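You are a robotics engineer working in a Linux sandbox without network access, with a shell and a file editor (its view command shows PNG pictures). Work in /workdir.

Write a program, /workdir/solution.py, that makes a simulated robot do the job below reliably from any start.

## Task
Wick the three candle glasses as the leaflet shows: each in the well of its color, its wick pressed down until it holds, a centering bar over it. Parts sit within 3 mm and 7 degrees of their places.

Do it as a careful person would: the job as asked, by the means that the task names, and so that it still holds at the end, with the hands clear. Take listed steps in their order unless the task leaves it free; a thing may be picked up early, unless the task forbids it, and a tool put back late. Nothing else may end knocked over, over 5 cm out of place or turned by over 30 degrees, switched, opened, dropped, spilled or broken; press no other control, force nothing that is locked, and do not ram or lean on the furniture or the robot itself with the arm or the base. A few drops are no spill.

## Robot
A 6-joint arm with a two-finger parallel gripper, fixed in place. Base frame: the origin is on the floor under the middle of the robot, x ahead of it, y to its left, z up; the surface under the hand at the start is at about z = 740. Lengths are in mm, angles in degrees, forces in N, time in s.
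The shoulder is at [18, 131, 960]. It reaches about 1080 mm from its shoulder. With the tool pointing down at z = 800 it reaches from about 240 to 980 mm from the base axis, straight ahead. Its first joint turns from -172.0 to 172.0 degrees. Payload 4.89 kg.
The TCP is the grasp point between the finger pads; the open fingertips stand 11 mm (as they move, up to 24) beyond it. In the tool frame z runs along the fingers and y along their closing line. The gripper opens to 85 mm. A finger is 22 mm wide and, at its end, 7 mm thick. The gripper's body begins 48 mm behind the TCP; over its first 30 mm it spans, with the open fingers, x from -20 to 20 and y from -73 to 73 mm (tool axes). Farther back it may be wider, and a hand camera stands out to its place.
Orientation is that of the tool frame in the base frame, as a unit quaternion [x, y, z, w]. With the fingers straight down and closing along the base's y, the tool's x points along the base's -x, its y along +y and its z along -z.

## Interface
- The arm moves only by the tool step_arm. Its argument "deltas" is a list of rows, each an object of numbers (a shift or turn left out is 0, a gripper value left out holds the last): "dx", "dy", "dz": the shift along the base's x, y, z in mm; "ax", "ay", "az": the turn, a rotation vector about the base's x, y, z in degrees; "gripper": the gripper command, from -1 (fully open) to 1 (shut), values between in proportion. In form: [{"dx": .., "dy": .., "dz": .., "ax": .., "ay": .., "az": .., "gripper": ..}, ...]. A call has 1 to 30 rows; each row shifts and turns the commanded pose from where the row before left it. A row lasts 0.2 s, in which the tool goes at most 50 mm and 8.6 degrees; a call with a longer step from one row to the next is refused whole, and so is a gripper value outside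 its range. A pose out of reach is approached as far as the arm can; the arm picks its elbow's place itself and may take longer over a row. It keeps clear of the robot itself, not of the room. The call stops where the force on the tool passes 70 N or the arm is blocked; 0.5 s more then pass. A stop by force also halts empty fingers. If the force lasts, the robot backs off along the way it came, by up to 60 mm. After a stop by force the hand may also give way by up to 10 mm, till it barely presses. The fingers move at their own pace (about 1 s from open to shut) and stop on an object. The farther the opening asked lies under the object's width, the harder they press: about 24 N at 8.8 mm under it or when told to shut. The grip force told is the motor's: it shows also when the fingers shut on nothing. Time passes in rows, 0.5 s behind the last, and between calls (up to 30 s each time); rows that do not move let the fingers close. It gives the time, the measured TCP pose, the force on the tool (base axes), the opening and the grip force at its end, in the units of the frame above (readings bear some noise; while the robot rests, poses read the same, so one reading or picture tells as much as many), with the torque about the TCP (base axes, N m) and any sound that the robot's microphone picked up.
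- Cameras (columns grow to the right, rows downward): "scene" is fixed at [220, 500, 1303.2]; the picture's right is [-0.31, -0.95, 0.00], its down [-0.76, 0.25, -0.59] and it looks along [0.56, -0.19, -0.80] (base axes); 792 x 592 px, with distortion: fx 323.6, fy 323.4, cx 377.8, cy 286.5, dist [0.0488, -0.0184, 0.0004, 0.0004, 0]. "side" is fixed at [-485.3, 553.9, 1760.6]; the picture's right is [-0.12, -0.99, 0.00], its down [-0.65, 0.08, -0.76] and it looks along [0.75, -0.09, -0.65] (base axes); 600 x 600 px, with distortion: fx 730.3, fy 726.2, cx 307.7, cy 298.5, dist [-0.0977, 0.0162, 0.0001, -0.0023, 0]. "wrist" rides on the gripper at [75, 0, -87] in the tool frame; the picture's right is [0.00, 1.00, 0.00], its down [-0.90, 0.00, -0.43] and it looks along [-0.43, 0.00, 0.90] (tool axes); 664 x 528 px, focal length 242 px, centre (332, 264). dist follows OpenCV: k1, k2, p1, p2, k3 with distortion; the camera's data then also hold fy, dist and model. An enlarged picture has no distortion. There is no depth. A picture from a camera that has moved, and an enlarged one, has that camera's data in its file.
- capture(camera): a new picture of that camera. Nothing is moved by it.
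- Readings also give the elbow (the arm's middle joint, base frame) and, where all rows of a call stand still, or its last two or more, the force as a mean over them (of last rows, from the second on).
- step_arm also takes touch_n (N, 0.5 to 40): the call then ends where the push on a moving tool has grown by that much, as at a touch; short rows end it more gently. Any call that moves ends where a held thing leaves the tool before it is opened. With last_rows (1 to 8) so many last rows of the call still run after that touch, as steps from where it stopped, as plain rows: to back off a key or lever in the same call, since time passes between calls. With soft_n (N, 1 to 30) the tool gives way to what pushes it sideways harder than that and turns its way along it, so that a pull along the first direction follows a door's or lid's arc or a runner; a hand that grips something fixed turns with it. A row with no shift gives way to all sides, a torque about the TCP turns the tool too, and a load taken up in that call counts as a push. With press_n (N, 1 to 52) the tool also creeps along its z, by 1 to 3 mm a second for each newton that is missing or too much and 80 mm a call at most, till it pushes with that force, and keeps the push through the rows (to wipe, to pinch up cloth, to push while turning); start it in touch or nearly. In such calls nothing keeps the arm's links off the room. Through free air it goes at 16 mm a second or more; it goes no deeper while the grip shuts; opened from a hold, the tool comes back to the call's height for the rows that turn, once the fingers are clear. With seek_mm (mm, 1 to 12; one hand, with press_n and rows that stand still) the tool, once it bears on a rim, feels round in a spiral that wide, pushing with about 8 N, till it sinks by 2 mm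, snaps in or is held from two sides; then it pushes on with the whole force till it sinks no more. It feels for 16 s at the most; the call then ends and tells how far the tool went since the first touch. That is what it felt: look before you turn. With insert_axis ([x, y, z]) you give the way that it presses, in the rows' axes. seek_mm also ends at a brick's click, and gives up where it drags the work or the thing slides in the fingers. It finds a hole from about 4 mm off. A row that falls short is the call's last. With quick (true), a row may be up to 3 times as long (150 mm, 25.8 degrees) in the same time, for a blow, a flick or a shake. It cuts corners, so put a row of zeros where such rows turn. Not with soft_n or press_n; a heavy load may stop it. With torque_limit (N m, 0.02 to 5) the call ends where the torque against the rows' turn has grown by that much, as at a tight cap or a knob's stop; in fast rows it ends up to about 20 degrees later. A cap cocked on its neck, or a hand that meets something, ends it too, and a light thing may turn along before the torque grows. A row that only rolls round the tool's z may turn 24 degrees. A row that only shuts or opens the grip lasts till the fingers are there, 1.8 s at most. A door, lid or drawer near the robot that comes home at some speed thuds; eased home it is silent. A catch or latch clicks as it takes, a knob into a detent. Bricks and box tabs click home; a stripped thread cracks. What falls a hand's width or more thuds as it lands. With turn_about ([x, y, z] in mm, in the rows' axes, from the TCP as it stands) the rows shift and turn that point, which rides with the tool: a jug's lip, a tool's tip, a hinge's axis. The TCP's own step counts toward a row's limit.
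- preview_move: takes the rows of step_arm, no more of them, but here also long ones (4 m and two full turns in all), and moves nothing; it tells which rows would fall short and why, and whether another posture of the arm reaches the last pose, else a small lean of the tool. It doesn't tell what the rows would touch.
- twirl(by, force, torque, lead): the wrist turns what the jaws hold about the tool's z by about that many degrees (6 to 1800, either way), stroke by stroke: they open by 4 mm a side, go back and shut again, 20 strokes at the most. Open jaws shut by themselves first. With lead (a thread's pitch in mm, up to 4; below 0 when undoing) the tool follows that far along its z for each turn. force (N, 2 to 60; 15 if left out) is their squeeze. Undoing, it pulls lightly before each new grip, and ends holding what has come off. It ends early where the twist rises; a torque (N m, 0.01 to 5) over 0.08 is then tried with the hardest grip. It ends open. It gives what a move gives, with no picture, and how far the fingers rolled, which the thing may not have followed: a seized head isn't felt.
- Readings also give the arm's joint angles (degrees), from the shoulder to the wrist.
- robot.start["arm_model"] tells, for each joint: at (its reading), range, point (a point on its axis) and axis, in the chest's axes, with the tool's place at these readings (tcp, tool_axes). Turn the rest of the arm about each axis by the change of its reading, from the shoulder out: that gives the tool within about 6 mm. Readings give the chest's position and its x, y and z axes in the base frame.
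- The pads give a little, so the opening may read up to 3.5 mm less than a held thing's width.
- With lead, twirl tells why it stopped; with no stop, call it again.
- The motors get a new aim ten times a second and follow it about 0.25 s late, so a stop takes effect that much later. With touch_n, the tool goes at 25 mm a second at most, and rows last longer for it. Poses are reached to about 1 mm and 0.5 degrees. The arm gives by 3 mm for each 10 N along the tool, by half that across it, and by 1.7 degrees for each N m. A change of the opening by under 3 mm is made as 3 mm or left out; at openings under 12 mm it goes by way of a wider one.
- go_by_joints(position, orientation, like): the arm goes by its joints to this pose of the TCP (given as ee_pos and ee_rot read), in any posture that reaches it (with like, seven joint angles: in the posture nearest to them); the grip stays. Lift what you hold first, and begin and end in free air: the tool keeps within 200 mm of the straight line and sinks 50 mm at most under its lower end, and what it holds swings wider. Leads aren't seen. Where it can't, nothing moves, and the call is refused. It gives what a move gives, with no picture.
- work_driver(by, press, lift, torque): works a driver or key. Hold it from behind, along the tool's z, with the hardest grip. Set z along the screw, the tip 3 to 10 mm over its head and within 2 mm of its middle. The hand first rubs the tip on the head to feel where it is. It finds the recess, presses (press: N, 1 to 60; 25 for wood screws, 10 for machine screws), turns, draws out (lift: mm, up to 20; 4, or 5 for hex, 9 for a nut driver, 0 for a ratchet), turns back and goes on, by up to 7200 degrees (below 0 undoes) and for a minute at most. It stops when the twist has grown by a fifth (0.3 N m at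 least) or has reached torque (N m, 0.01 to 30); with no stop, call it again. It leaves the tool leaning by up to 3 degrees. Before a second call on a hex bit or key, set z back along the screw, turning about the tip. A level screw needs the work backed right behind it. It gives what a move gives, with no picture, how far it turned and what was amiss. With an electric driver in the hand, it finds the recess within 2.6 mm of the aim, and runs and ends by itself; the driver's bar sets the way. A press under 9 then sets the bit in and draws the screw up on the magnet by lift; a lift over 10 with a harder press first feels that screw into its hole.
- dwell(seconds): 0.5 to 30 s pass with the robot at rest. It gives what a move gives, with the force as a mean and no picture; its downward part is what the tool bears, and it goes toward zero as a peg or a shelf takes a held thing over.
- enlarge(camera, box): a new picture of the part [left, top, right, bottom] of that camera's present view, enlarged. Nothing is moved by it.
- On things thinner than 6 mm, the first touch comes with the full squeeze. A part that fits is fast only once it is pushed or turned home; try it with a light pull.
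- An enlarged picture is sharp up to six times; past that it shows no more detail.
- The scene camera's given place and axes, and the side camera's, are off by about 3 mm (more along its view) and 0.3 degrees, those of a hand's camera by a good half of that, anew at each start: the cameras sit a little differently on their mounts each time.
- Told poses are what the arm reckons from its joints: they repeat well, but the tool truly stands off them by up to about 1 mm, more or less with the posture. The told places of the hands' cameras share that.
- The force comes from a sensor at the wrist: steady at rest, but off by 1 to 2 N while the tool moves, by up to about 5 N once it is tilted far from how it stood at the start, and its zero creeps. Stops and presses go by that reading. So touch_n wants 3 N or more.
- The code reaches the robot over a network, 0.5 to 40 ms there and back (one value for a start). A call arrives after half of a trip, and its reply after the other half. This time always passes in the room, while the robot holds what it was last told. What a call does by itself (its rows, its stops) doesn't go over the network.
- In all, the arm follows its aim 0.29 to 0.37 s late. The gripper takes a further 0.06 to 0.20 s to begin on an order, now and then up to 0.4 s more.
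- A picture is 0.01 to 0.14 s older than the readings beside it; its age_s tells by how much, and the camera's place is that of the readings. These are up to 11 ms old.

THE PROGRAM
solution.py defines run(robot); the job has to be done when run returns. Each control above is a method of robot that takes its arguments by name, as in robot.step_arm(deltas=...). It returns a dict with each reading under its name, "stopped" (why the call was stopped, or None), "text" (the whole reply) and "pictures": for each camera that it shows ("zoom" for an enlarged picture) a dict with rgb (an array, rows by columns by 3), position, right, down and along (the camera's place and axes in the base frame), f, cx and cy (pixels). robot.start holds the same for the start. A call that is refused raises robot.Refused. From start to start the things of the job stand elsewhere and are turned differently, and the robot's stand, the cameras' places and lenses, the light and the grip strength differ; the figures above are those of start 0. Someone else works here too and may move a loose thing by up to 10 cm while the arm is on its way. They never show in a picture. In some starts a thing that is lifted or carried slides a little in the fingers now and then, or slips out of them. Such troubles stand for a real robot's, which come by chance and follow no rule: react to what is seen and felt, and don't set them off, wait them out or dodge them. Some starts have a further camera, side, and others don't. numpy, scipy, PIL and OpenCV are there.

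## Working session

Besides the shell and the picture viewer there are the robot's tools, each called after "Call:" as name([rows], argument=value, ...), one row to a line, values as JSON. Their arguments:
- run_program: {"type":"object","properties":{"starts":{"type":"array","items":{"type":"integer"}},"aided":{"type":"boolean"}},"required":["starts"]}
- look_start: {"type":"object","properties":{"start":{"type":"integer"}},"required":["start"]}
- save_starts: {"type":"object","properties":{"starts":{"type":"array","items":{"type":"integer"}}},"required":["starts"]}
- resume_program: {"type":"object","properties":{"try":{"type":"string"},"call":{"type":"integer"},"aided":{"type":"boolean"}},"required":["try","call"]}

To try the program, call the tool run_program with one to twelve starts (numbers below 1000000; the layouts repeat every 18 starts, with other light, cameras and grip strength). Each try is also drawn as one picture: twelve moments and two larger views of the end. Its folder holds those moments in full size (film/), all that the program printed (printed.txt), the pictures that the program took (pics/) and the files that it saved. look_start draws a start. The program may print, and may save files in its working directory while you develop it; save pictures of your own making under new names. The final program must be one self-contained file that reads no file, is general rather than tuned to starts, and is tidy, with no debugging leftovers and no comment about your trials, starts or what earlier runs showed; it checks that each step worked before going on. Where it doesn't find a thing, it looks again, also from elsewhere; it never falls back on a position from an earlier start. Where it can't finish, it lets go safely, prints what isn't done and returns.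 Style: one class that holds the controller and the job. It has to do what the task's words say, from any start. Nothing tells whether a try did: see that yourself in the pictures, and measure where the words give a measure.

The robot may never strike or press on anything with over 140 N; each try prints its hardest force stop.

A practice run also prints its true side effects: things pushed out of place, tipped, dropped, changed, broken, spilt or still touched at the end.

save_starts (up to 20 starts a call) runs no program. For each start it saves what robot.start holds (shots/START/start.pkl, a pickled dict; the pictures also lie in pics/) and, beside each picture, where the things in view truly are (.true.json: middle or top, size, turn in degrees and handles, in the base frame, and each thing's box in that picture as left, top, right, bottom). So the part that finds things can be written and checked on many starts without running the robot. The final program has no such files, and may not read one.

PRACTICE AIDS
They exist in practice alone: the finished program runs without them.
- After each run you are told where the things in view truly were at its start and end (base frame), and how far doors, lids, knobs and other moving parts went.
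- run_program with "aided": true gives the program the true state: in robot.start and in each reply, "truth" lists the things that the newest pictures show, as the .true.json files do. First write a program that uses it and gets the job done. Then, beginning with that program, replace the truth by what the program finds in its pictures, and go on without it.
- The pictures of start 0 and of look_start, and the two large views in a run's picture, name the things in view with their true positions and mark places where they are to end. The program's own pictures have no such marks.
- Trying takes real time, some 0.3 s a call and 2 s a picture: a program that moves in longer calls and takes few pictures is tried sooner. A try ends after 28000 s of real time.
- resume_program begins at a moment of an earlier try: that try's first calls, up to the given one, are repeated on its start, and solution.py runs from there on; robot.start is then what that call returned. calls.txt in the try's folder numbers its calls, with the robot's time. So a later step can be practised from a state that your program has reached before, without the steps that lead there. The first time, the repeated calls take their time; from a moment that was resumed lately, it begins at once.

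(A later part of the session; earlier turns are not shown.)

View /workdir/m_a.png

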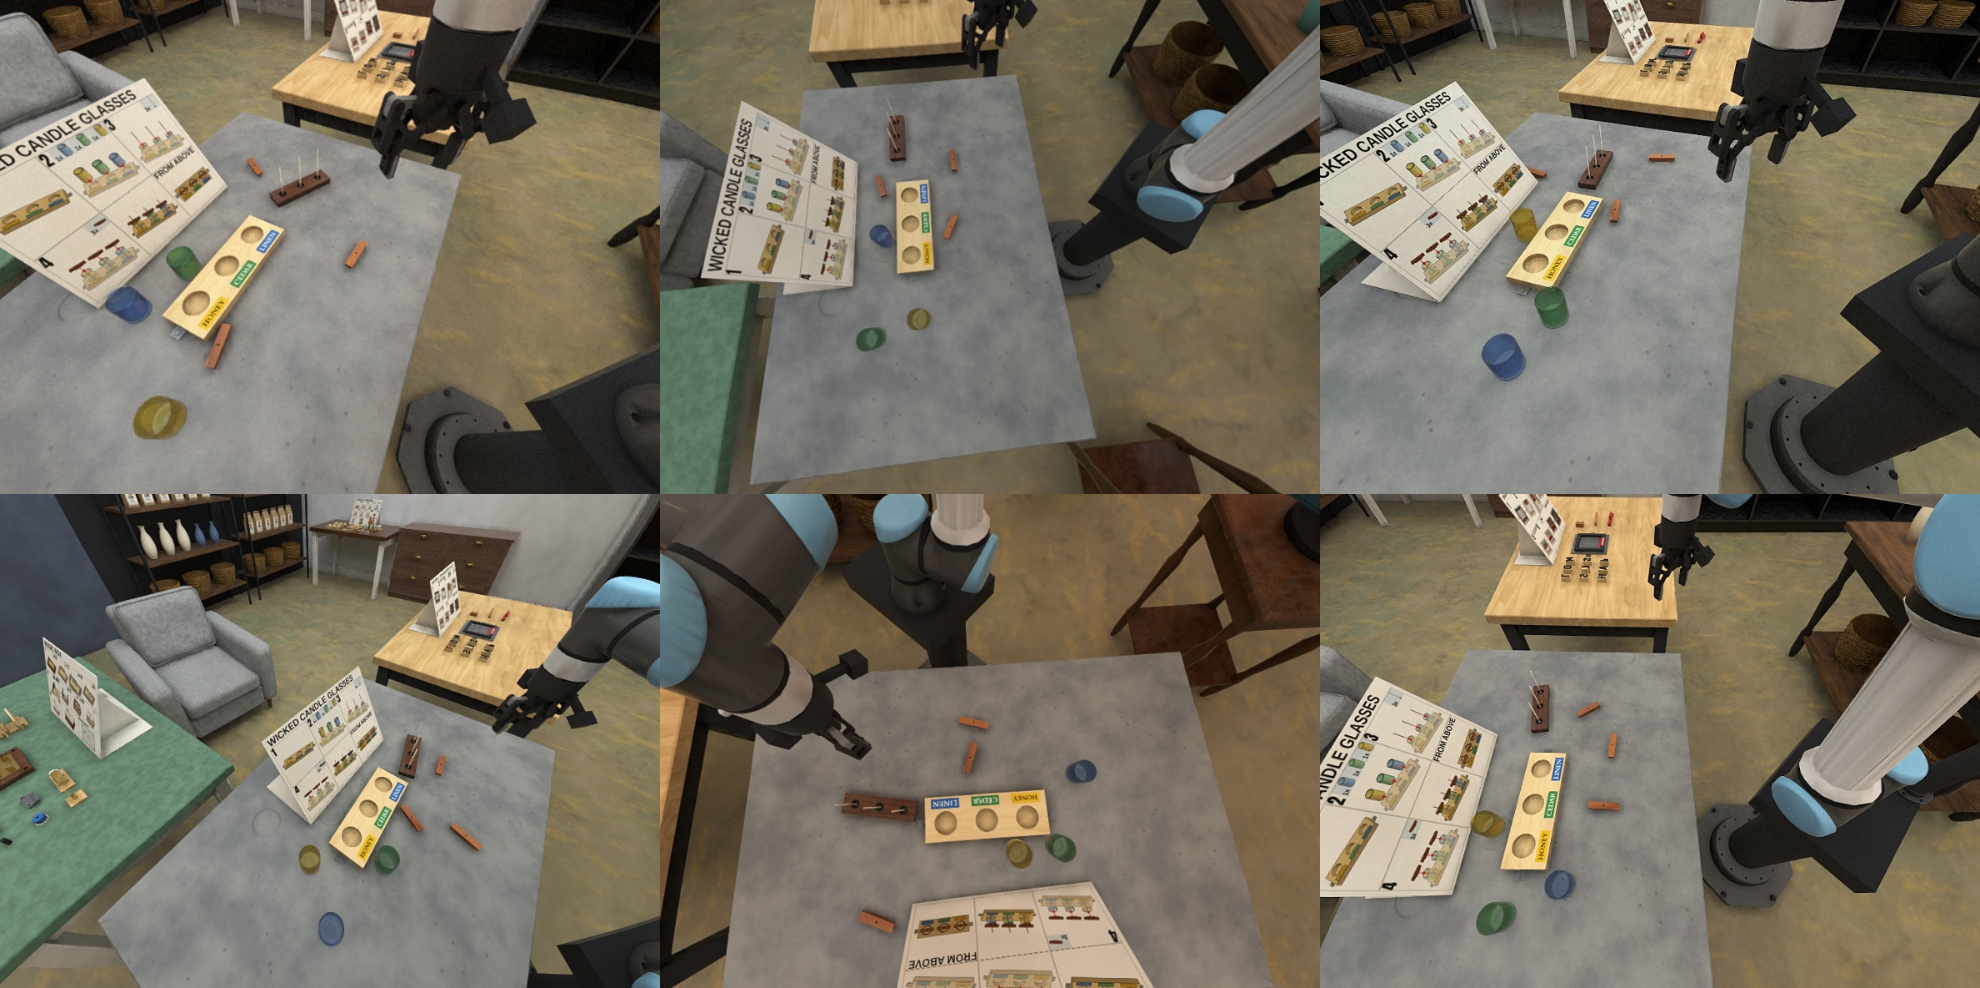

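```bash
cd /workdir; cat > solution.py <<'E'
import numpy as np
def run(robot):
    print(robot.start.keys())
    print(robot.start.get('truth'))
    r=robot.enlarge(camera='side',box=[10,125,230,360]); print(r['text']); print({k:v for k,v in r['pictures']['zoom'].items() if k!='rgb'}, r['pictures']['zoom']['rgb'].shape)
    robot.enlarge(camera='scene',box=[0,90,280,370])
    robot.enlarge(camera='scene',box=[130,110,270,280])
    robot.enlarge(camera='scene',box=[60,230,230,360])
    robot.enlarge(camera='scene',box=[315,170,405,255])
    robot.enlarge(camera='scene',box=[230,375,305,450])
    robot.enlarge(camera='scene',box=[150,460,235,540])
    robot.enlarge(camera='scene',box=[185,250,350,420])
    r=robot.step_arm(deltas=[{'dx':5}]); print(r['text']); print(r.keys(), r['pictures'].keys())
E
```

```text
(no output)
```

Call:
run_program(starts=[0], aided=true)

```text
start 0: the program ran to its end; ended at 1 s after 9 calls; force stops 0; side effects: none; picture: runs/002_start0/film.png
truly, at the start (base frame, mm): yellow candle glass middle [329.0, 716.0, 773.0], turned 140.0 degrees; green candle glass middle [611.0, 672.0, 773.0], turned -148.0 degrees; blue candle glass middle [546.0, 777.0, 773.0], turned -178.0 degrees; centering bar middle [421.0, 625.0, 747.0], turned -30.0 degrees; centering bar middle [531.0, 289.0, 747.0], turned -51.0 degrees; centering bar middle [927.0, 460.0, 747.0], turned -167.0 degrees; candle wick middle [777.0, 408.0, 801.0], turned -73.0 degrees; candle wick middle [795.0, 351.0, 801.0], turned -73.0 degrees; candle wick middle [813.0, 294.0, 801.0], turned -73.0 degrees
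truly, at the end (base frame, mm): yellow candle glass middle [329.0, 716.0, 773.0], turned 140.0 degrees; green candle glass middle [611.0, 672.0, 773.0], turned -148.0 degrees; blue candle glass middle [546.0, 777.0, 773.0], turned -178.0 degrees; centering bar middle [421.0, 625.0, 747.0], turned -30.0 degrees; centering bar middle [531.0, 289.0, 747.0], turned -51.0 degrees; centering bar middle [927.0, 460.0, 747.0], turned -167.0 degrees; candle wick middle [777.0, 408.0, 801.0], turned -73.0 degrees; candle wick middle [795.0, 351.0, 801.0], turned -73.0 degrees; candle wick middle [813.0, 294.0, 801.0], turned -73.0 degrees
dict_keys(['stopped', 'text', 'time_s', 'ee_pos', 'ee_rot', 'ft_force', 'torque', 'gripper_width', 'grip_force', 'joint angles', 'elbow', 'chest position', 'chest axes', 'truth', 'pictures', 'arm_model'])
[{'name': 'yellow candle glass', 'centre': [329.0, 716.0, 773.0], 'size': [54.0, 54.0, 66.0], 'yaw': 140.0, 'tilt': 0, 'foot_top_z': [740.0, 806.0]}, {'name': 'green candle glass', 'centre': [611.0, 672.0, 773.0], 'size': [54.0, 54.0, 66.0], 'yaw': -148.0, 'tilt': 0, 'foot_top_z': [740.0, 806.0]}, {'name': 'blue candle glass', 'centre': [546.0, 777.0, 773.0], 'size': [54.0, 54.0, 66.0], 'yaw': -178.0, 'tilt': 0, 'foot_top_z': [740.0, 806.0]}, {'name': 'centering bar', 'centre': [421.0, 625.0, 747.0], 'size': [80.0, 18.0, 14.0], 'yaw': -30.0, 'tilt': 0, 'foot_top_z': [740.0, 754.0]}, {'name': 'centering bar', 'centre': [531.0, 289.0, 747.0], 'size': [80.0, 18.0, 14.0], 'yaw': -51.0, 'tilt': 0, 'foot_top_z': [740.0, 754.0]}, {'name': 'centering bar', 'centre': [927.0, 460.0, 747.0], 'size': [80.0, 18.0, 14.0], 'yaw': -167.0, 'tilt': 0, 'foot_top_z': [740.0, 754.0]}, {'name': 'candle wick', 'centre': [777.0, 408.0, 801.0], 'size': [20.0, 20.0,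 111.0], 'yaw': -73.0, 'tilt': 0, 'foot_top_z': [746.0, 857.0]}, {'name': 'candle wick', 'centre': [795.0, 351.0, 801.0], 'size': [20.0, 20.0, 111.0], 'yaw': -73.0, 'tilt': 0, 'foot_top_z': [746.0, 857.0]}, {'name': 'candle wick', 'centre': [813.0, 294.0, 801.0], 'size': [20.0, 20.0, 111.0], 'yaw': -73.0, 'tilt': 0, 'foot_top_z': [746.0, 857.0]}]
2.49 times; it has an f, cx and cy of its own
{'position': array([-485.3,  553.9, 1760.6]), 'right': array([-0.1196, -0.9928,  0.    ]), 'down': array([-0.6457,  0.0778, -0.7596]), 'along': array([ 0.7542, -0.0908, -0.6504]), 'f': 1819.4, 'cx': 774.7, 'cy': 443.5, 'age_s': 0.064} (600, 600, 3)
time_s: 1.2
ee_pos: [469.0, 271.5, 1065.0]
ee_rot: [0.0, 1.0, 0.0, -0.001]
ft_force: [-0.4, -0.4, 0.0]
torque: [0.03, -0.03, -0.01]
gripper_width: 85.2
grip_force: 0.0
joint angles: [17.8, -1.6, 0.0, 103.0, 101.4, 90.0, 17.7]
elbow: [47.0, 2.9, 1385.0]
joints allow a turn about the tool's z of: [150.0, -190.0]
chest position: [0.1, -0.1, 960.1]
chest axes: [[1.0, 0.0, -0.0001], [0.0, 1.0, 0.0], [0.0001, 0.0, 1.0]]
dict_keys(['stopped', 'text', 'time_s', 'ee_pos', 'ee_rot', 'ft_force', 'torque', 'gripper_width', 'grip_force', 'joint angles', 'elbow', "joints allow a turn about the tool's z of", 'chest position', 'chest axes', 'truth', 'pictures']) dict_keys([])
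```

```bash
cd /workdir; ls runs/002_start0 runs/002_start0/pics; cat runs/002_start0/calls.txt; cat > mont.py <<'E'
import sys,cv2,numpy as np
def mont(files,out,cols=3,w=640):
    ims=[]
    for f in files:
        im=cv2.imread(f) if isinstance(f,str) else f
        im=cv2.resize(im,(w,int(w*im.shape[0]/im.shape[1])),interpolation=cv2.INTER_AREA if im.shape[1]>w else cv2.INTER_CUBIC)
        if isinstance(f,str): cv2.putText(im,f.split('/')[-1][:-4],(3,14),0,0.5,(255,0,255),1)
        ims.append(im)
    h=max(i.shape[0] for i in ims)
    ims=[np.pad(i,((0,h-i.shape[0]),(0,0),(0,0))) for i in ims]
    while len(ims)%cols: ims.append(np.zeros_like(ims[0]))
    cv2.imwrite(out,np.vstack([np.hstack(ims[i:i+cols]) for i in range(0,len(ims),cols)]))
if __name__=='__main__':
    mont(sys.argv[4:],sys.argv[1],int(sys.argv[2]),int(sys.argv[3]))
E
python3 mont.py m.png 3 620 $(ls runs/002_start0/pics/*zoom*.png | grep -v 002_z | head -8)
```

```text
runs/002_start0:
calls.txt
film
film.png
pics
printed.txt
solution.py

runs/002_start0/pics:
000_scene.json
000_scene.png
000_side.json
000_side.png
000_wrist.json
000_wrist.png
001_zoom.json
001_zoom.png
002_zoom.json
002_zoom.png
003_zoom.json
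003_zoom.png
004_zoom.json
004_zoom.png
005_zoom.json
005_zoom.png
006_zoom.json
006_zoom.png
007_zoom.json
007_zoom.png
008_zoom.json
008_zoom.png
1 0.1 s enlarge
2 0.1 s enlarge
3 0.1 s enlarge
4 0.2 s enlarge
5 0.2 s enlarge
6 0.2 s enlarge
7 0.3 s enlarge
8 0.3 s enlarge
9 1.2 s step_arm
```

View /workdir/m.png

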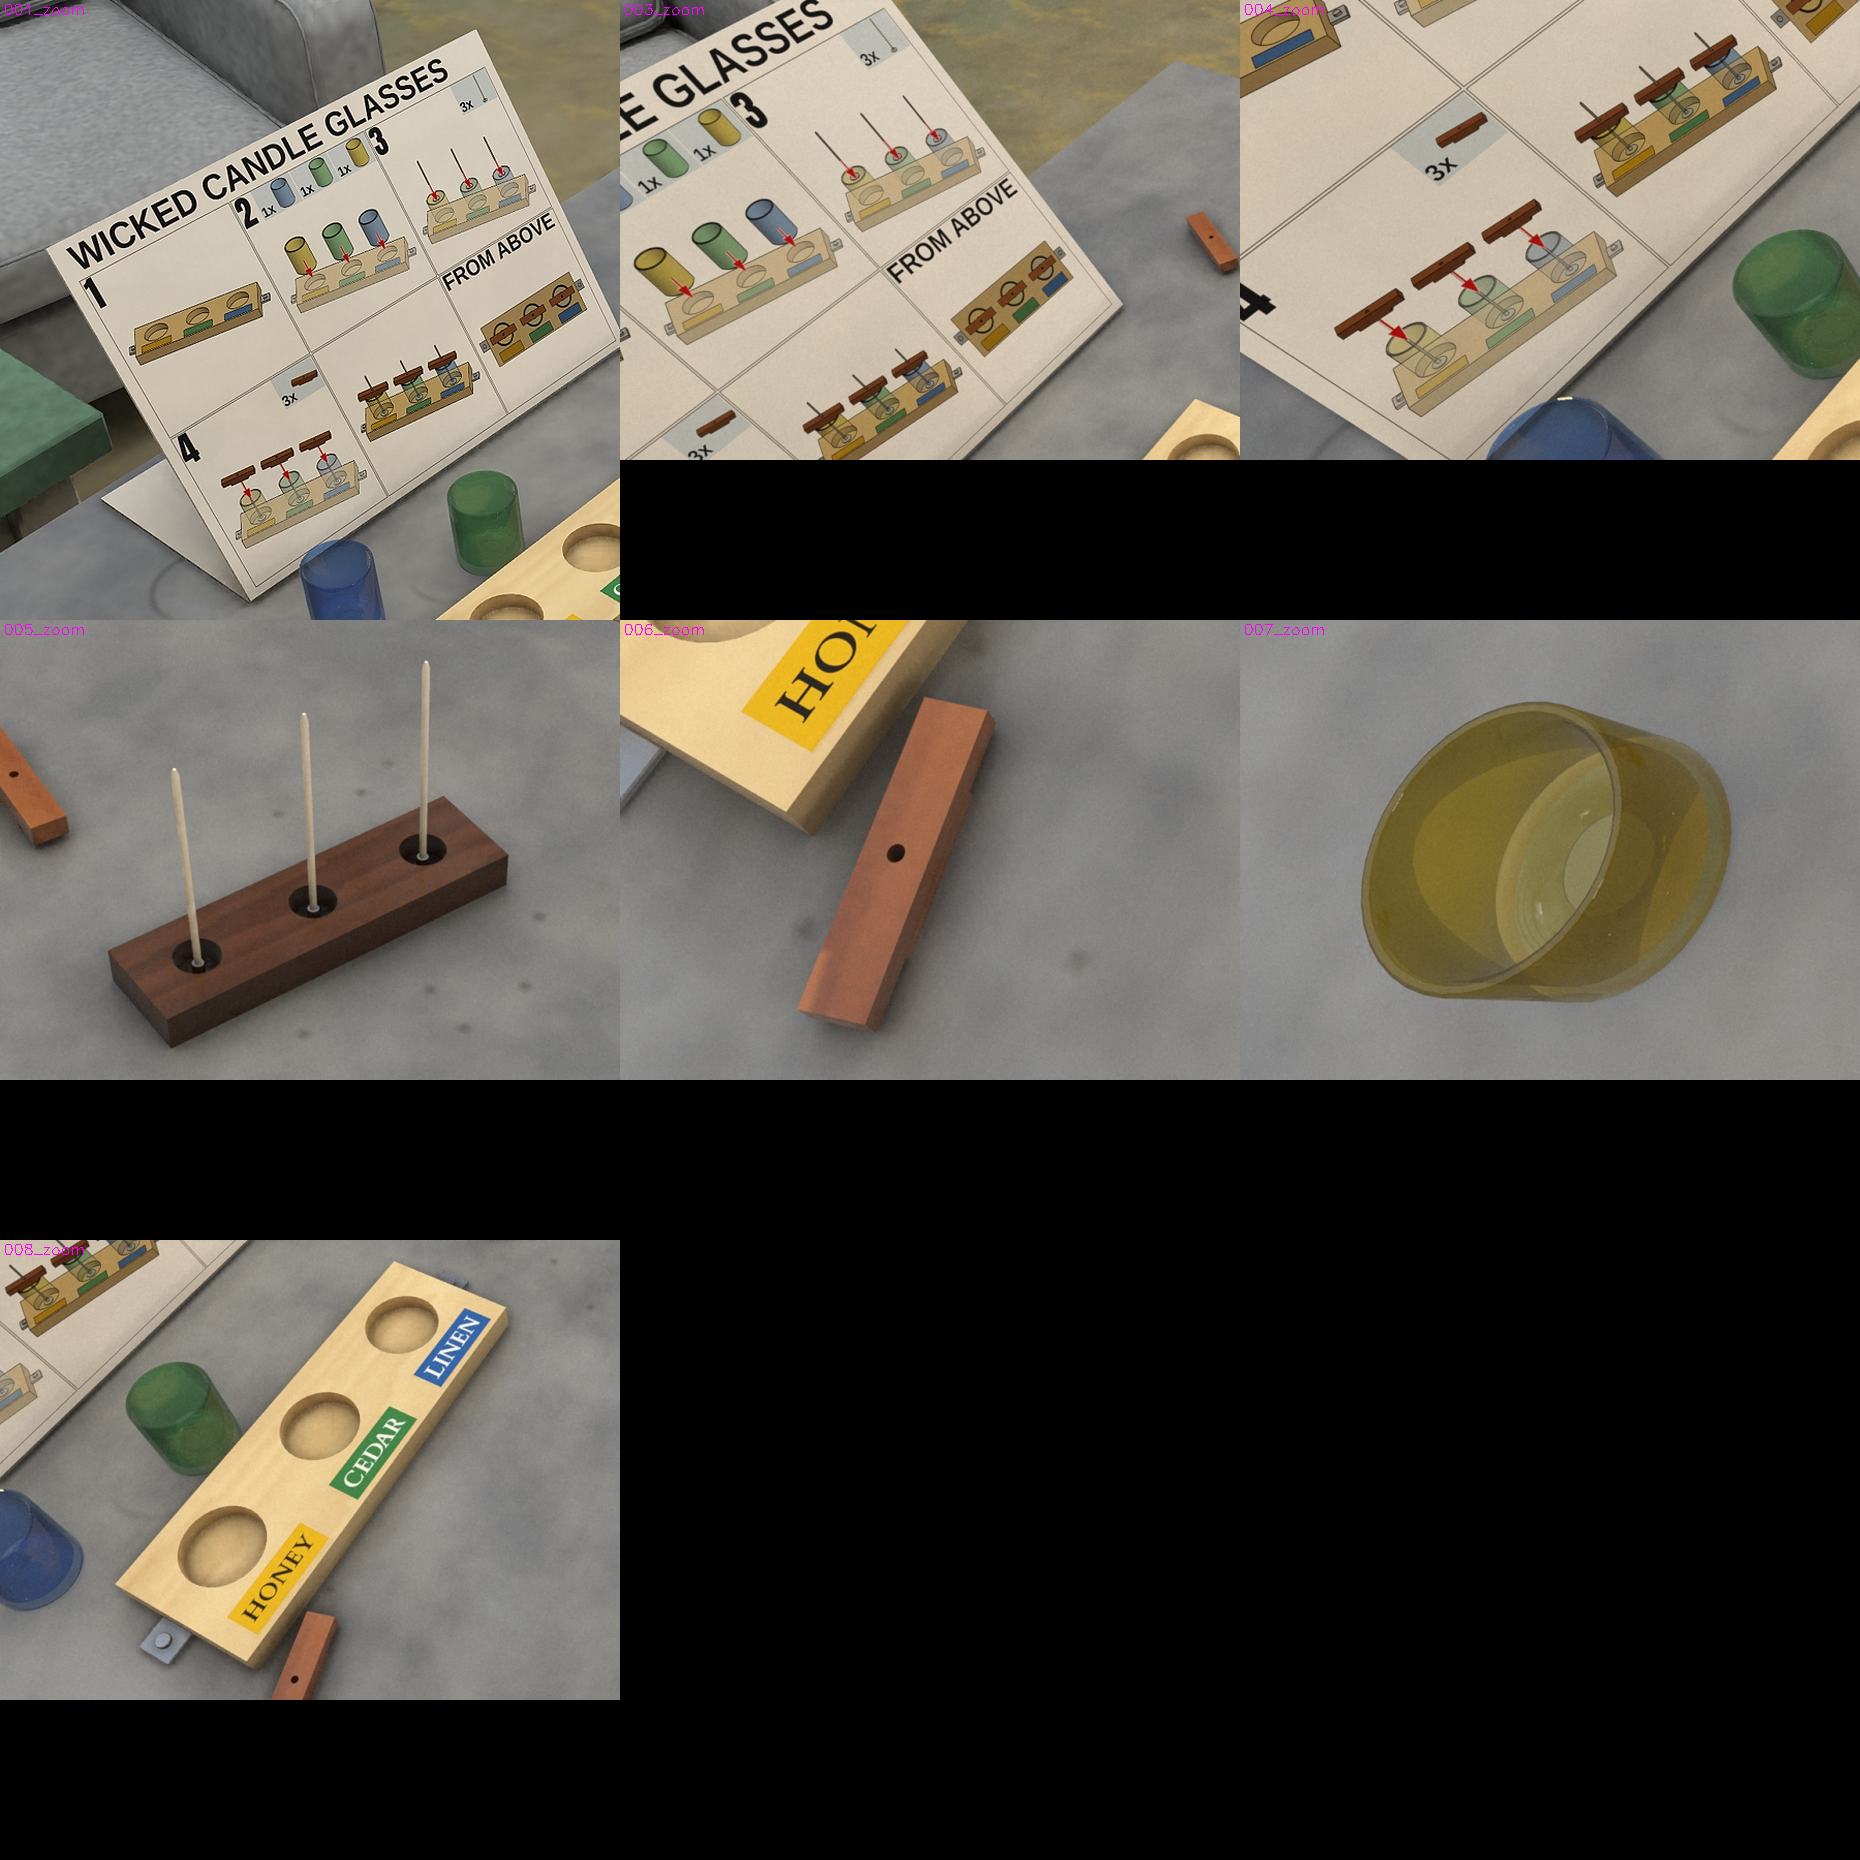

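```bash
cd /workdir; mkdir -p dev; cat > dev/lib.py <<'E'
import numpy as np, cv2, pickle
from scipy.spatial.transform import Rotation as Rot
np.set_printoptions(precision=2,suppress=True,linewidth=160)
def down(yaw,lean=0.0):
    "yaw: direction in which the camera looks (tool -x); lean: fingers tip toward that direction"
    R0=np.array([[-1,0,0],[0,1,0],[0,0,-1.]])
    return Rot.from_euler('z',yaw,degrees=True).as_matrix()@Rot.from_euler('y',-lean,degrees=True).as_matrix()@R0
class X:
    def __init__(s,robot):
        s.r=robot; s.upd(robot.start)
    def upd(s,r):
        s.last=r; s.p=np.array(r['ee_pos'],float); s.R=Rot.from_quat(r['ee_rot']).as_matrix(); s.F=np.array(r['ft_force']); return r
    def move(s,p,R=None,grip=None,step=45,tail=0,show=True,**kw):
        p=np.array(p,float); R=s.R if R is None else R
        d=p-s.p; w=Rot.from_matrix(R@s.R.T).as_rotvec(degrees=True)
        n=int(max(1,np.ceil(np.linalg.norm(d)/step),np.ceil(np.linalg.norm(w)/8)))
        row=dict(zip(('dx','dy','dz','ax','ay','az'),map(float,np.r_[d,w]/n)))
        if grip is not None: row['gripper']=grip
        rows=[row]*n+[{'dx':0.}]*tail
        while rows:
            r=s.upd(s.r.step_arm(deltas=rows[:30],**kw)); rows=rows[30:]
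            if r['stopped']: break
        if show: s.show('move',p,R)
        return r
    def show(s,tag,p=None,R=None):
        r=s.last
        print(tag,'t',r['time_s'],s.p,'err',None if p is None else s.p-p,None if R is None else Rot.from_matrix(s.R@R.T).as_rotvec(degrees=True),'F',s.F,'T',r['torque'],'w',r['gripper_width'],r['grip_force'],r['stopped'],r.get('sound',''))
    def grip(s,w):
        r=s.upd(s.r.step_arm(deltas=[{'gripper':float(np.clip(1-2*w/85,-1,1))}])); s.show('grip'); return r
    def cap(s,c='wrist'):
        r=s.r.capture(camera=c); s.pic=r['pictures'][c]; return s.pic
    def proj(s,pic,P):
        d=np.array(P)-pic['position']; z=d@pic['along']
        return np.array([pic['cx']+pic['f']*(d@pic['right'])/z,pic['cy']+pic['f']*(d@pic['down'])/z]),z
    def zoom(s,P,rad,c='wrist',pic=None):
        pic=pic or s.cap(c); (u,v),z=s.proj(pic,P); h=pic['f']*rad/z
        H,W=pic['rgb'].shape[:2]
        return s.r.enlarge(camera=c,box=[int(max(0,u-h)),int(max(0,v-h)),int(min(W,u+h)),int(min(H,v+h))])['pictures']['zoom']
E
cat > dev/e1.py <<'E'
def run(robot):
    x=X(robot)
    x.move([560,600,1050],down(50)); x.cap()
    x.zoom([720,760,850],260)
    x.move([611,672,900],down(50)); p=x.cap(); x.zoom([611,672,773],45,pic=p)
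    x.move([611+70*.64,672+70*.77,900],down(50)); p=x.cap(); x.zoom([611,672,773],45,pic=p)
    x.move([531,289,920],down(39)); 
    x.move([531,289,800],down(39)); p=x.cap(); x.zoom([531,289,750],45,pic=p)
    for i in range(4):
        r=x.upd(robot.step_arm(deltas=[{'dx':0.3}])); x.show('small')
    for i in range(2):
        r=x.upd(robot.step_arm(deltas=[{'dx':0}])); x.show('zero')
    x.move([531,289,800],down(129),grip=0)
    x.move([531,289,758],down(129)); x.cap()
    x.grip(0); p=x.cap(); x.zoom(x.p,45,pic=p)
    x.move([531,289,950],down(129))
    x.move([380,450,1100],down(129,0))
    x.move([380,450,1150],down(129,75))
    x.cap('scene'); x.zoom(x.p,50,'scene'); x.zoom(x.p,50,'side')
    x.move([380,450,1150],down(129,105))
    x.zoom(x.p,50,'scene')
    print(x.last['text'])
E
cat dev/lib.py dev/e1.py > solution.py
```

```text
(no output)
```

Call:
run_program(starts=[0])

```text
start 0: the program ran to its end; ended at 29 s after 37 calls; force stops 0; side effects: votive bar is still touched; picture: runs/003_start0/film.png
truly, at the start (base frame, mm): yellow candle glass middle [329.0, 716.0, 773.0], turned 140.0 degrees; green candle glass middle [611.0, 672.0, 773.0], turned -148.0 degrees; blue candle glass middle [546.0, 777.0, 773.0], turned -178.0 degrees; centering bar middle [421.0, 625.0, 747.0], turned -30.0 degrees; centering bar middle [531.0, 289.0, 747.0], turned -51.0 degrees; centering bar middle [927.0, 460.0, 747.0], turned -167.0 degrees; candle wick middle [777.0, 408.0, 801.0], turned -73.0 degrees; candle wick middle [795.0, 351.0, 801.0], turned -73.0 degrees; candle wick middle [813.0, 294.0, 801.0], turned -73.0 degrees
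truly, at the end (base frame, mm): yellow candle glass middle [329.0, 716.0, 773.0], turned 140.0 degrees; green candle glass middle [611.0, 672.0, 773.0], turned -148.0 degrees; blue candle glass middle [546.0, 777.0, 773.0], turned -178.0 degrees; centering bar middle [421.0, 625.0, 747.0], turned -30.0 degrees; centering bar middle [369.0, 464.0, 1150.0], turned -78.0 degrees; centering bar middle [927.0, 460.0, 747.0], turned -167.0 degrees; candle wick middle [777.0, 408.0, 801.0], turned -73.0 degrees; candle wick middle [795.0, 351.0, 801.0], turned -73.0 degrees; candle wick middle [813.0, 294.0, 801.0], turned -73.0 degrees
1, -0.02, -0.03] w 85.2 0.1 None 
move t 5.1 [636.9 702.5 899.5] err [-18.9 -23.4  -0.5] [0.72 0.08 0.05] F [ 0.4 -0.1  0.5] T [0.0, 0.05, -0.01] w 85.2 0.1 None 
move t 8.9 [530.6 288.8 919.7] err [-0.4 -0.2 -0.3] [-0.14 -0.29 -0.32] F [ 0.1 -0.8  0.1] T [0.11, 0.03, 0.0] w 85.2 0.2 None 
move t 10.2 [530.8 289.  799.6] err [-0.2  0.  -0.4] [-0.25  0.03  0.15] F [ 0.5 -0.8 -0.1] T [0.12, 0.08, 0.01] w 85.2 0.1 None 
small t 11.9 [530.9 289.  799.9] err None None F [ 0.1 -0.3 -0.2] T [0.05, 0.02, 0.01] w 85.2 0.1 None 
small t 12.9 [531.1 289.  800. ] err None None F [ 0.2 -0.5 -0.2] T [0.09, 0.04, 0.01] w 85.2 0.0 None 
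small t 13.8 [532.  288.6 800.3] err None None F [-0.4 -0.3  0. ] T [0.04, -0.04, 0.01] w 85.2 0.1 None 
small t 14.6 [532.  288.6 800.3] err None None F [-0.4 -0.1 -0.1] T [0.02, -0.05, 0.01] w 85.2 0.1 None 
zero t 15.4 [532.  288.6 800.3] err None None F [-0.7 -0.1 -0.1] T [0.02, -0.1, 0.01] w 85.2 0.0 None 
zero t 16.3 [532.  288.6 800.3] err None None F [-0.3 -0.2  0.2] T [0.02, -0.04, 0.01] w 85.2 0.1 None 
move t 19.3 [531.  288.9 800.1] err [ 0.  -0.1  0.1] [ 0.    0.   -0.08] F [-0.1 -0.3 -0.1] T [0.05, -0.01, -0.01] w 43.2 0.0 None 
move t 20.2 [531.2 288.9 761.5] err [ 0.2 -0.1  3.5] [-0.05  0.15 -0.18] F [-2.2 -0.8 11.1] T [-0.05, 0.15, 0.01] w 43.7 1.8 None 
grip t 21.6 [531.1 288.3 763.7] err None None F [-4.7 -2.  17.2] T [-0.08, 0.11, -0.01] w 18.0 24.4 None 
move t 23.3 [530.7 289.  944.4] err [-0.3  0.  -5.6] [-0.21  0.35  0.33] F [ 0.4 -0.5 -0.6] T [0.06, 0.07, 0.0] w 18.0 23.5 None 
move t 25.3 [ 379.6  450.2 1100.1] err [-0.4  0.2  0.1] [ 0.11 -0.31 -0.18] F [ 0.5 -0.1 -0.5] T [0.01, 0.08, 0.0] w 18.0 23.9 None 
move t 28.0 [ 380.6  450.3 1150. ] err [0.6 0.3 0. ] [ 0.16 -0.27  0.21] F [-0.4  1.5 -1.8] T [0.03, 0.12, 0.2] w 18.0 24.0 None 
move t 29.4 [ 379.4  450.2 1149.9] err [-0.6  0.2 -0.1] [-13.6   -9.77   0.17] F [ 0.4  2.2 -2.6] T [0.19, 0.22, 0.37] w 18.0 24.3 None 
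time_s: 29.4
ee_pos: [379.4, 450.2, 1149.9]
ee_rot: [0.645, -0.314, -0.631, -0.294]
ft_force: [0.4, 2.2, -2.6]
torque: [0.19, 0.22, 0.37]
gripper_width: 18.0
grip_force: 24.3
joint angles: [14.7, 18.9, 0.0, 86.7, 19.8, 24.3, -175.1]
elbow: [191.1, 42.1, 1362.1]
out of reach, approached as far as the arm can: row 3 (row 3: joint 6 at its end (1 is at the shoulder); short by 1.0 mm and 9.0 degrees)
joints allow a turn about the tool's z of: [350.0, 0.0]
chest position: [0.1, -0.1, 960.1]
chest axes: [[1.0, 0.0, 0.0], [0.0, 1.0, 0.0], [0.0, 0.0, 1.0]]
```

```bash
cd /workdir; head -4 runs/003_start0/printed.txt; ls runs/003_start0/pics/*.png; python3 mont.py m.png 3 620 $(ls runs/003_start0/pics/*zoom*.png) runs/003_start0/pics/001_wrist.png
```

```text
move t 2.4 [ 559.8  599.9 1049.1] err [-0.2 -0.1 -0.9] [-0.46 -0.09  0.16] F [ 0.5 -0.7  0.2] T [0.09, 0.07, 0.0] w 85.2 0.0 None 
move t 4.0 [611.6 672.9 900.9] err [0.6 0.9 0.9] [0.16 0.2  0.05] F [-0.1  0.1  0.1] T [-0.01, -0.02, -0.03] w 85.2 0.1 None 
move t 5.1 [636.9 702.5 899.5] err [-18.9 -23.4  -0.5] [0.72 0.08 0.05] F [ 0.4 -0.1  0.5] T [0.0, 0.05, -0.01] w 85.2 0.1 None 
move t 8.9 [530.6 288.8 919.7] err [-0.4 -0.2 -0.3] [-0.14 -0.29 -0.32] F [ 0.1 -0.8  0.1] T [0.11, 0.03, 0.0] w 85.2 0.2 None 
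runs/003_start0/pics/000_scene.png
runs/003_start0/pics/000_side.png
runs/003_start0/pics/000_wrist.png
runs/003_start0/pics/002_wrist.png
runs/003_start0/pics/003_wrist.png
runs/003_start0/pics/004_zoom.png
runs/003_start0/pics/006_wrist.png
runs/003_start0/pics/007_zoom.png
runs/003_start0/pics/010_wrist.png
runs/003_start0/pics/011_zoom.png
runs/003_start0/pics/015_wrist.png
runs/003_start0/pics/016_zoom.png
runs/003_start0/pics/026_wrist.png
runs/003_start0/pics/029_wrist.png
runs/003_start0/pics/030_zoom.png
runs/003_start0/pics/035_scene.png
runs/003_start0/pics/036_scene.png
runs/003_start0/pics/037_zoom.png
runs/003_start0/pics/038_side.png
runs/003_start0/pics/039_zoom.png
runs/003_start0/pics/041_scene.png
runs/003_start0/pics/042_zoom.png[ WARN:0@0.126] global loadsave.cpp:275 findDecoder imread_('runs/003_start0/pics/001_wrist.png'): can't open/read file: check file path/integrity
Traceback (most recent call last):
  File "/workdir/mont.py", line 14, in <module>
    mont(sys.argv[4:],sys.argv[1],int(sys.argv[2]),int(sys.argv[3]))
    ~~~~^^^^^^^^^^^^^^^^^^^^^^^^^^^^^^^^^^^^^^^^^^^^^^^^^^^^^^^^^^^^
  File "/workdir/mont.py", line 6, in mont
    im=cv2.resize(im,(w,int(w*im.shape[0]/im.shape[1])),interpolation=cv2.INTER_AREA if im.shape[1]>w else cv2.INTER_CUBIC)
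                              ^^^^^^^^
AttributeError: 'NoneType' object has no attribute 'shape'
```

View /workdir/m.png

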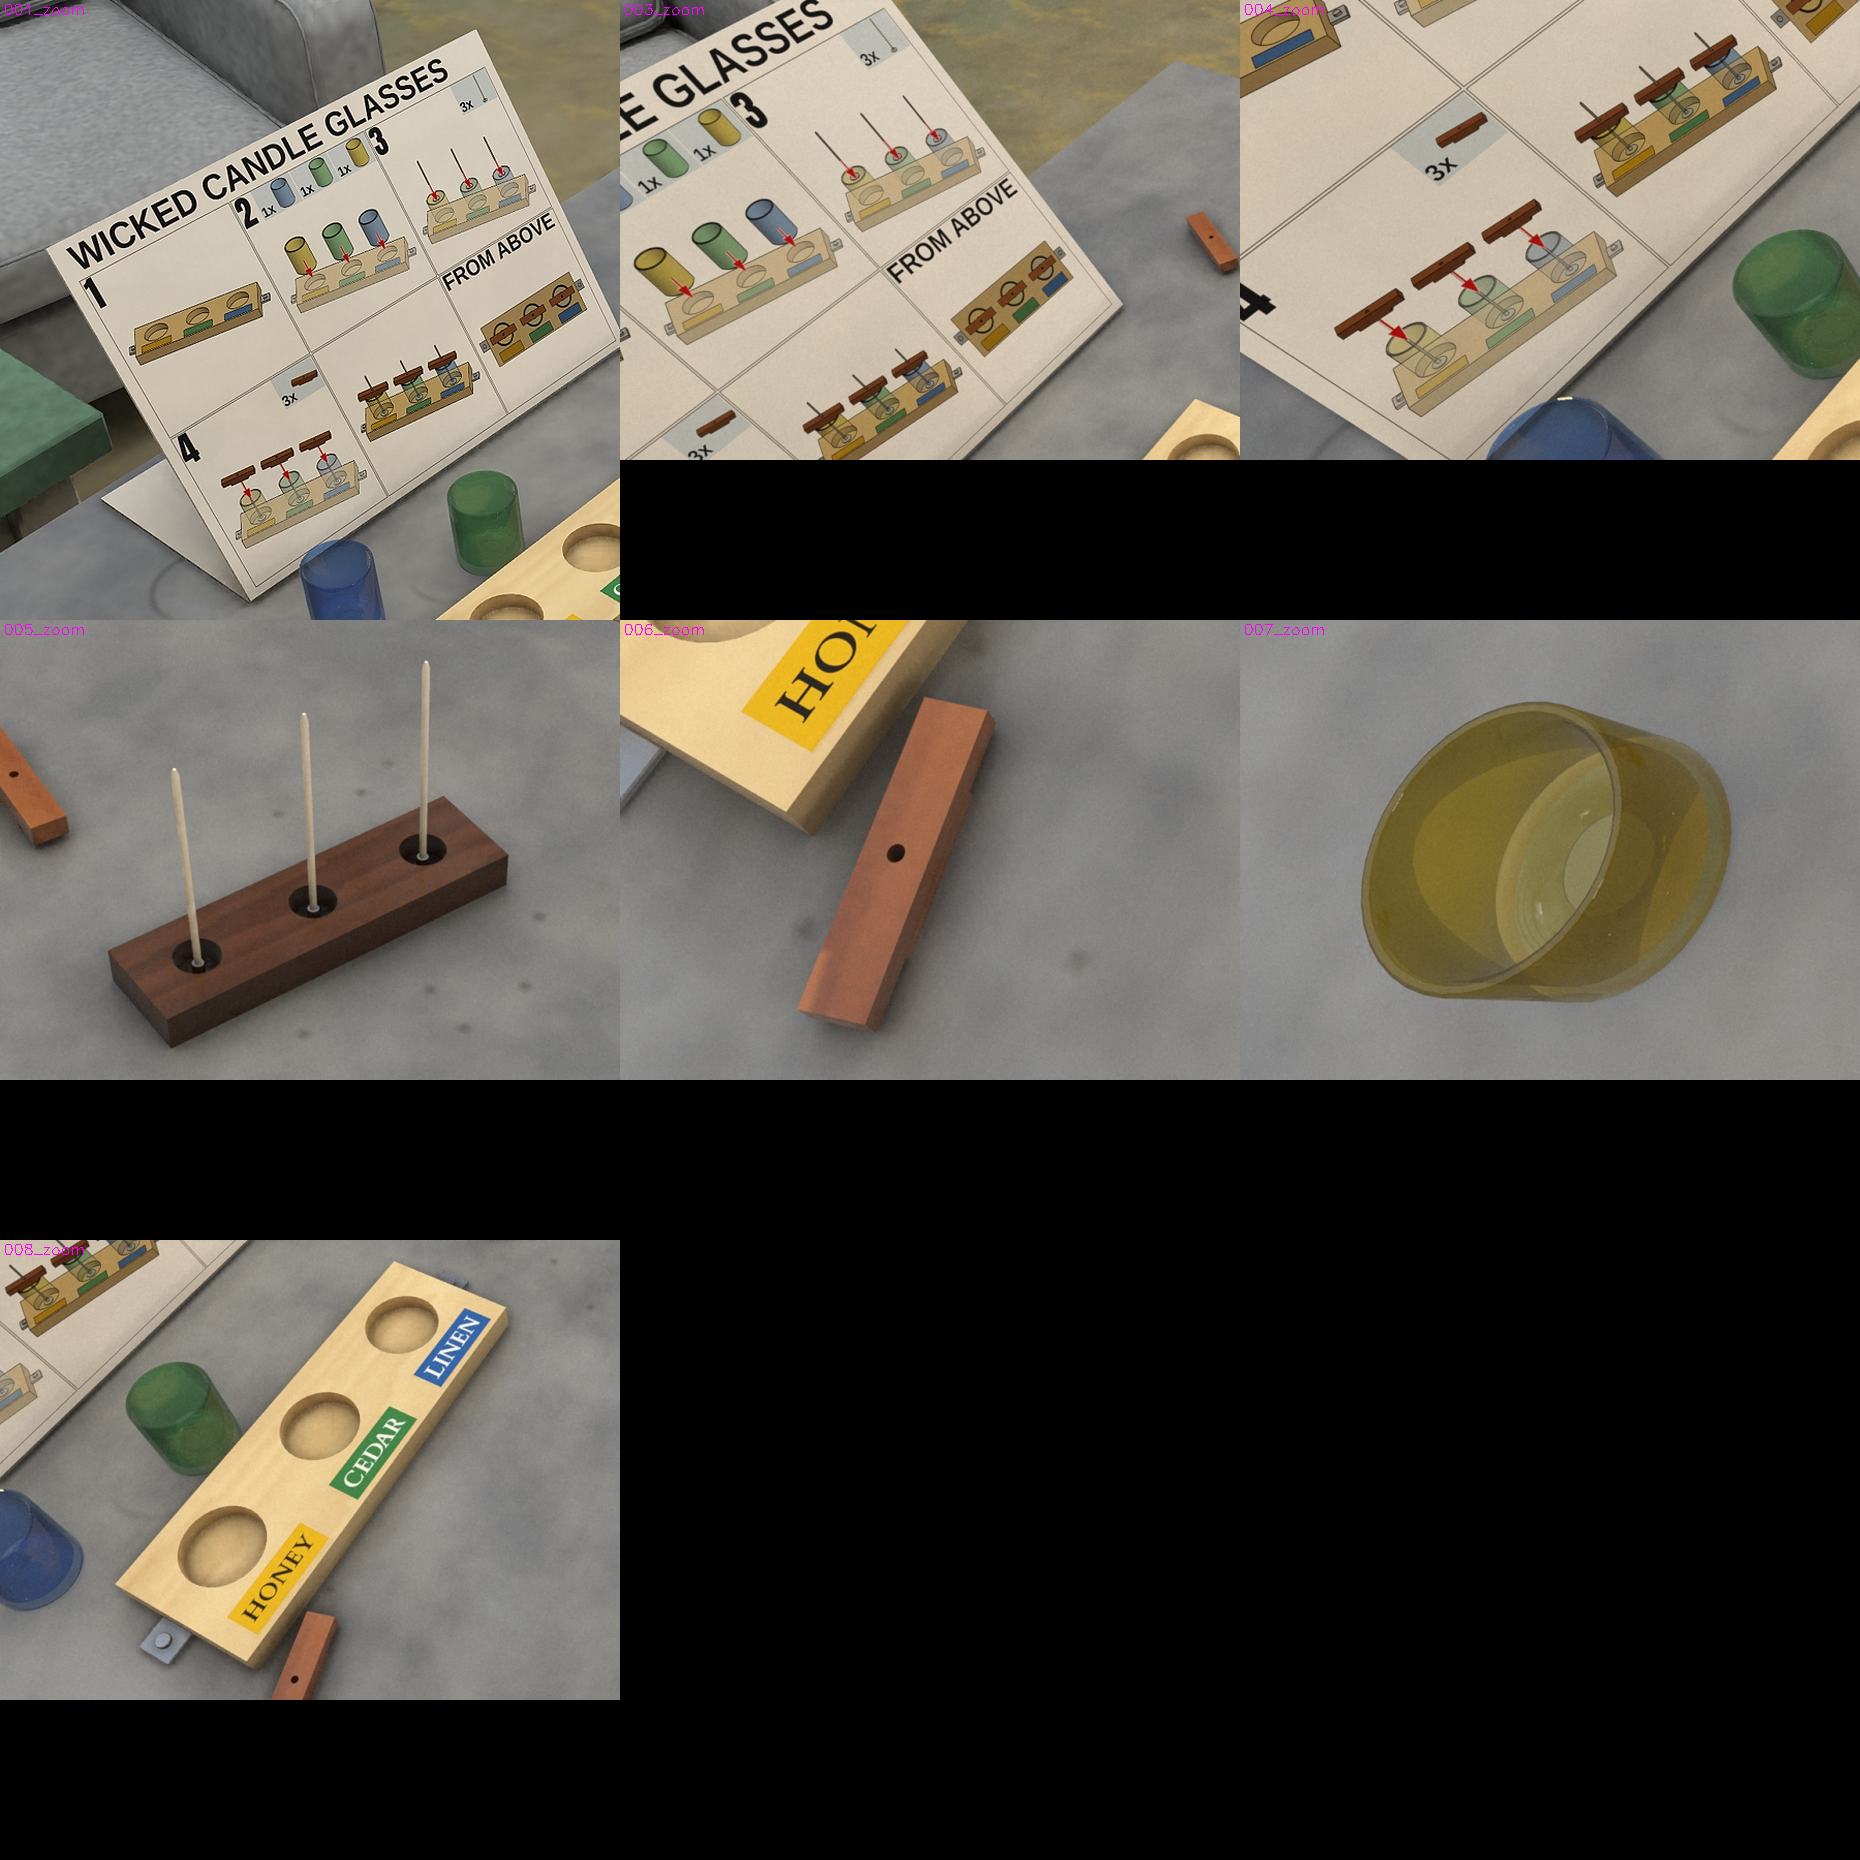

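```bash
cd /workdir; rm m.png; python3 mont.py m.png 3 560 $(ls runs/003_start0/pics/*zoom*.png) runs/003_start0/pics/002_wrist.png
```

```text
(no output)
```

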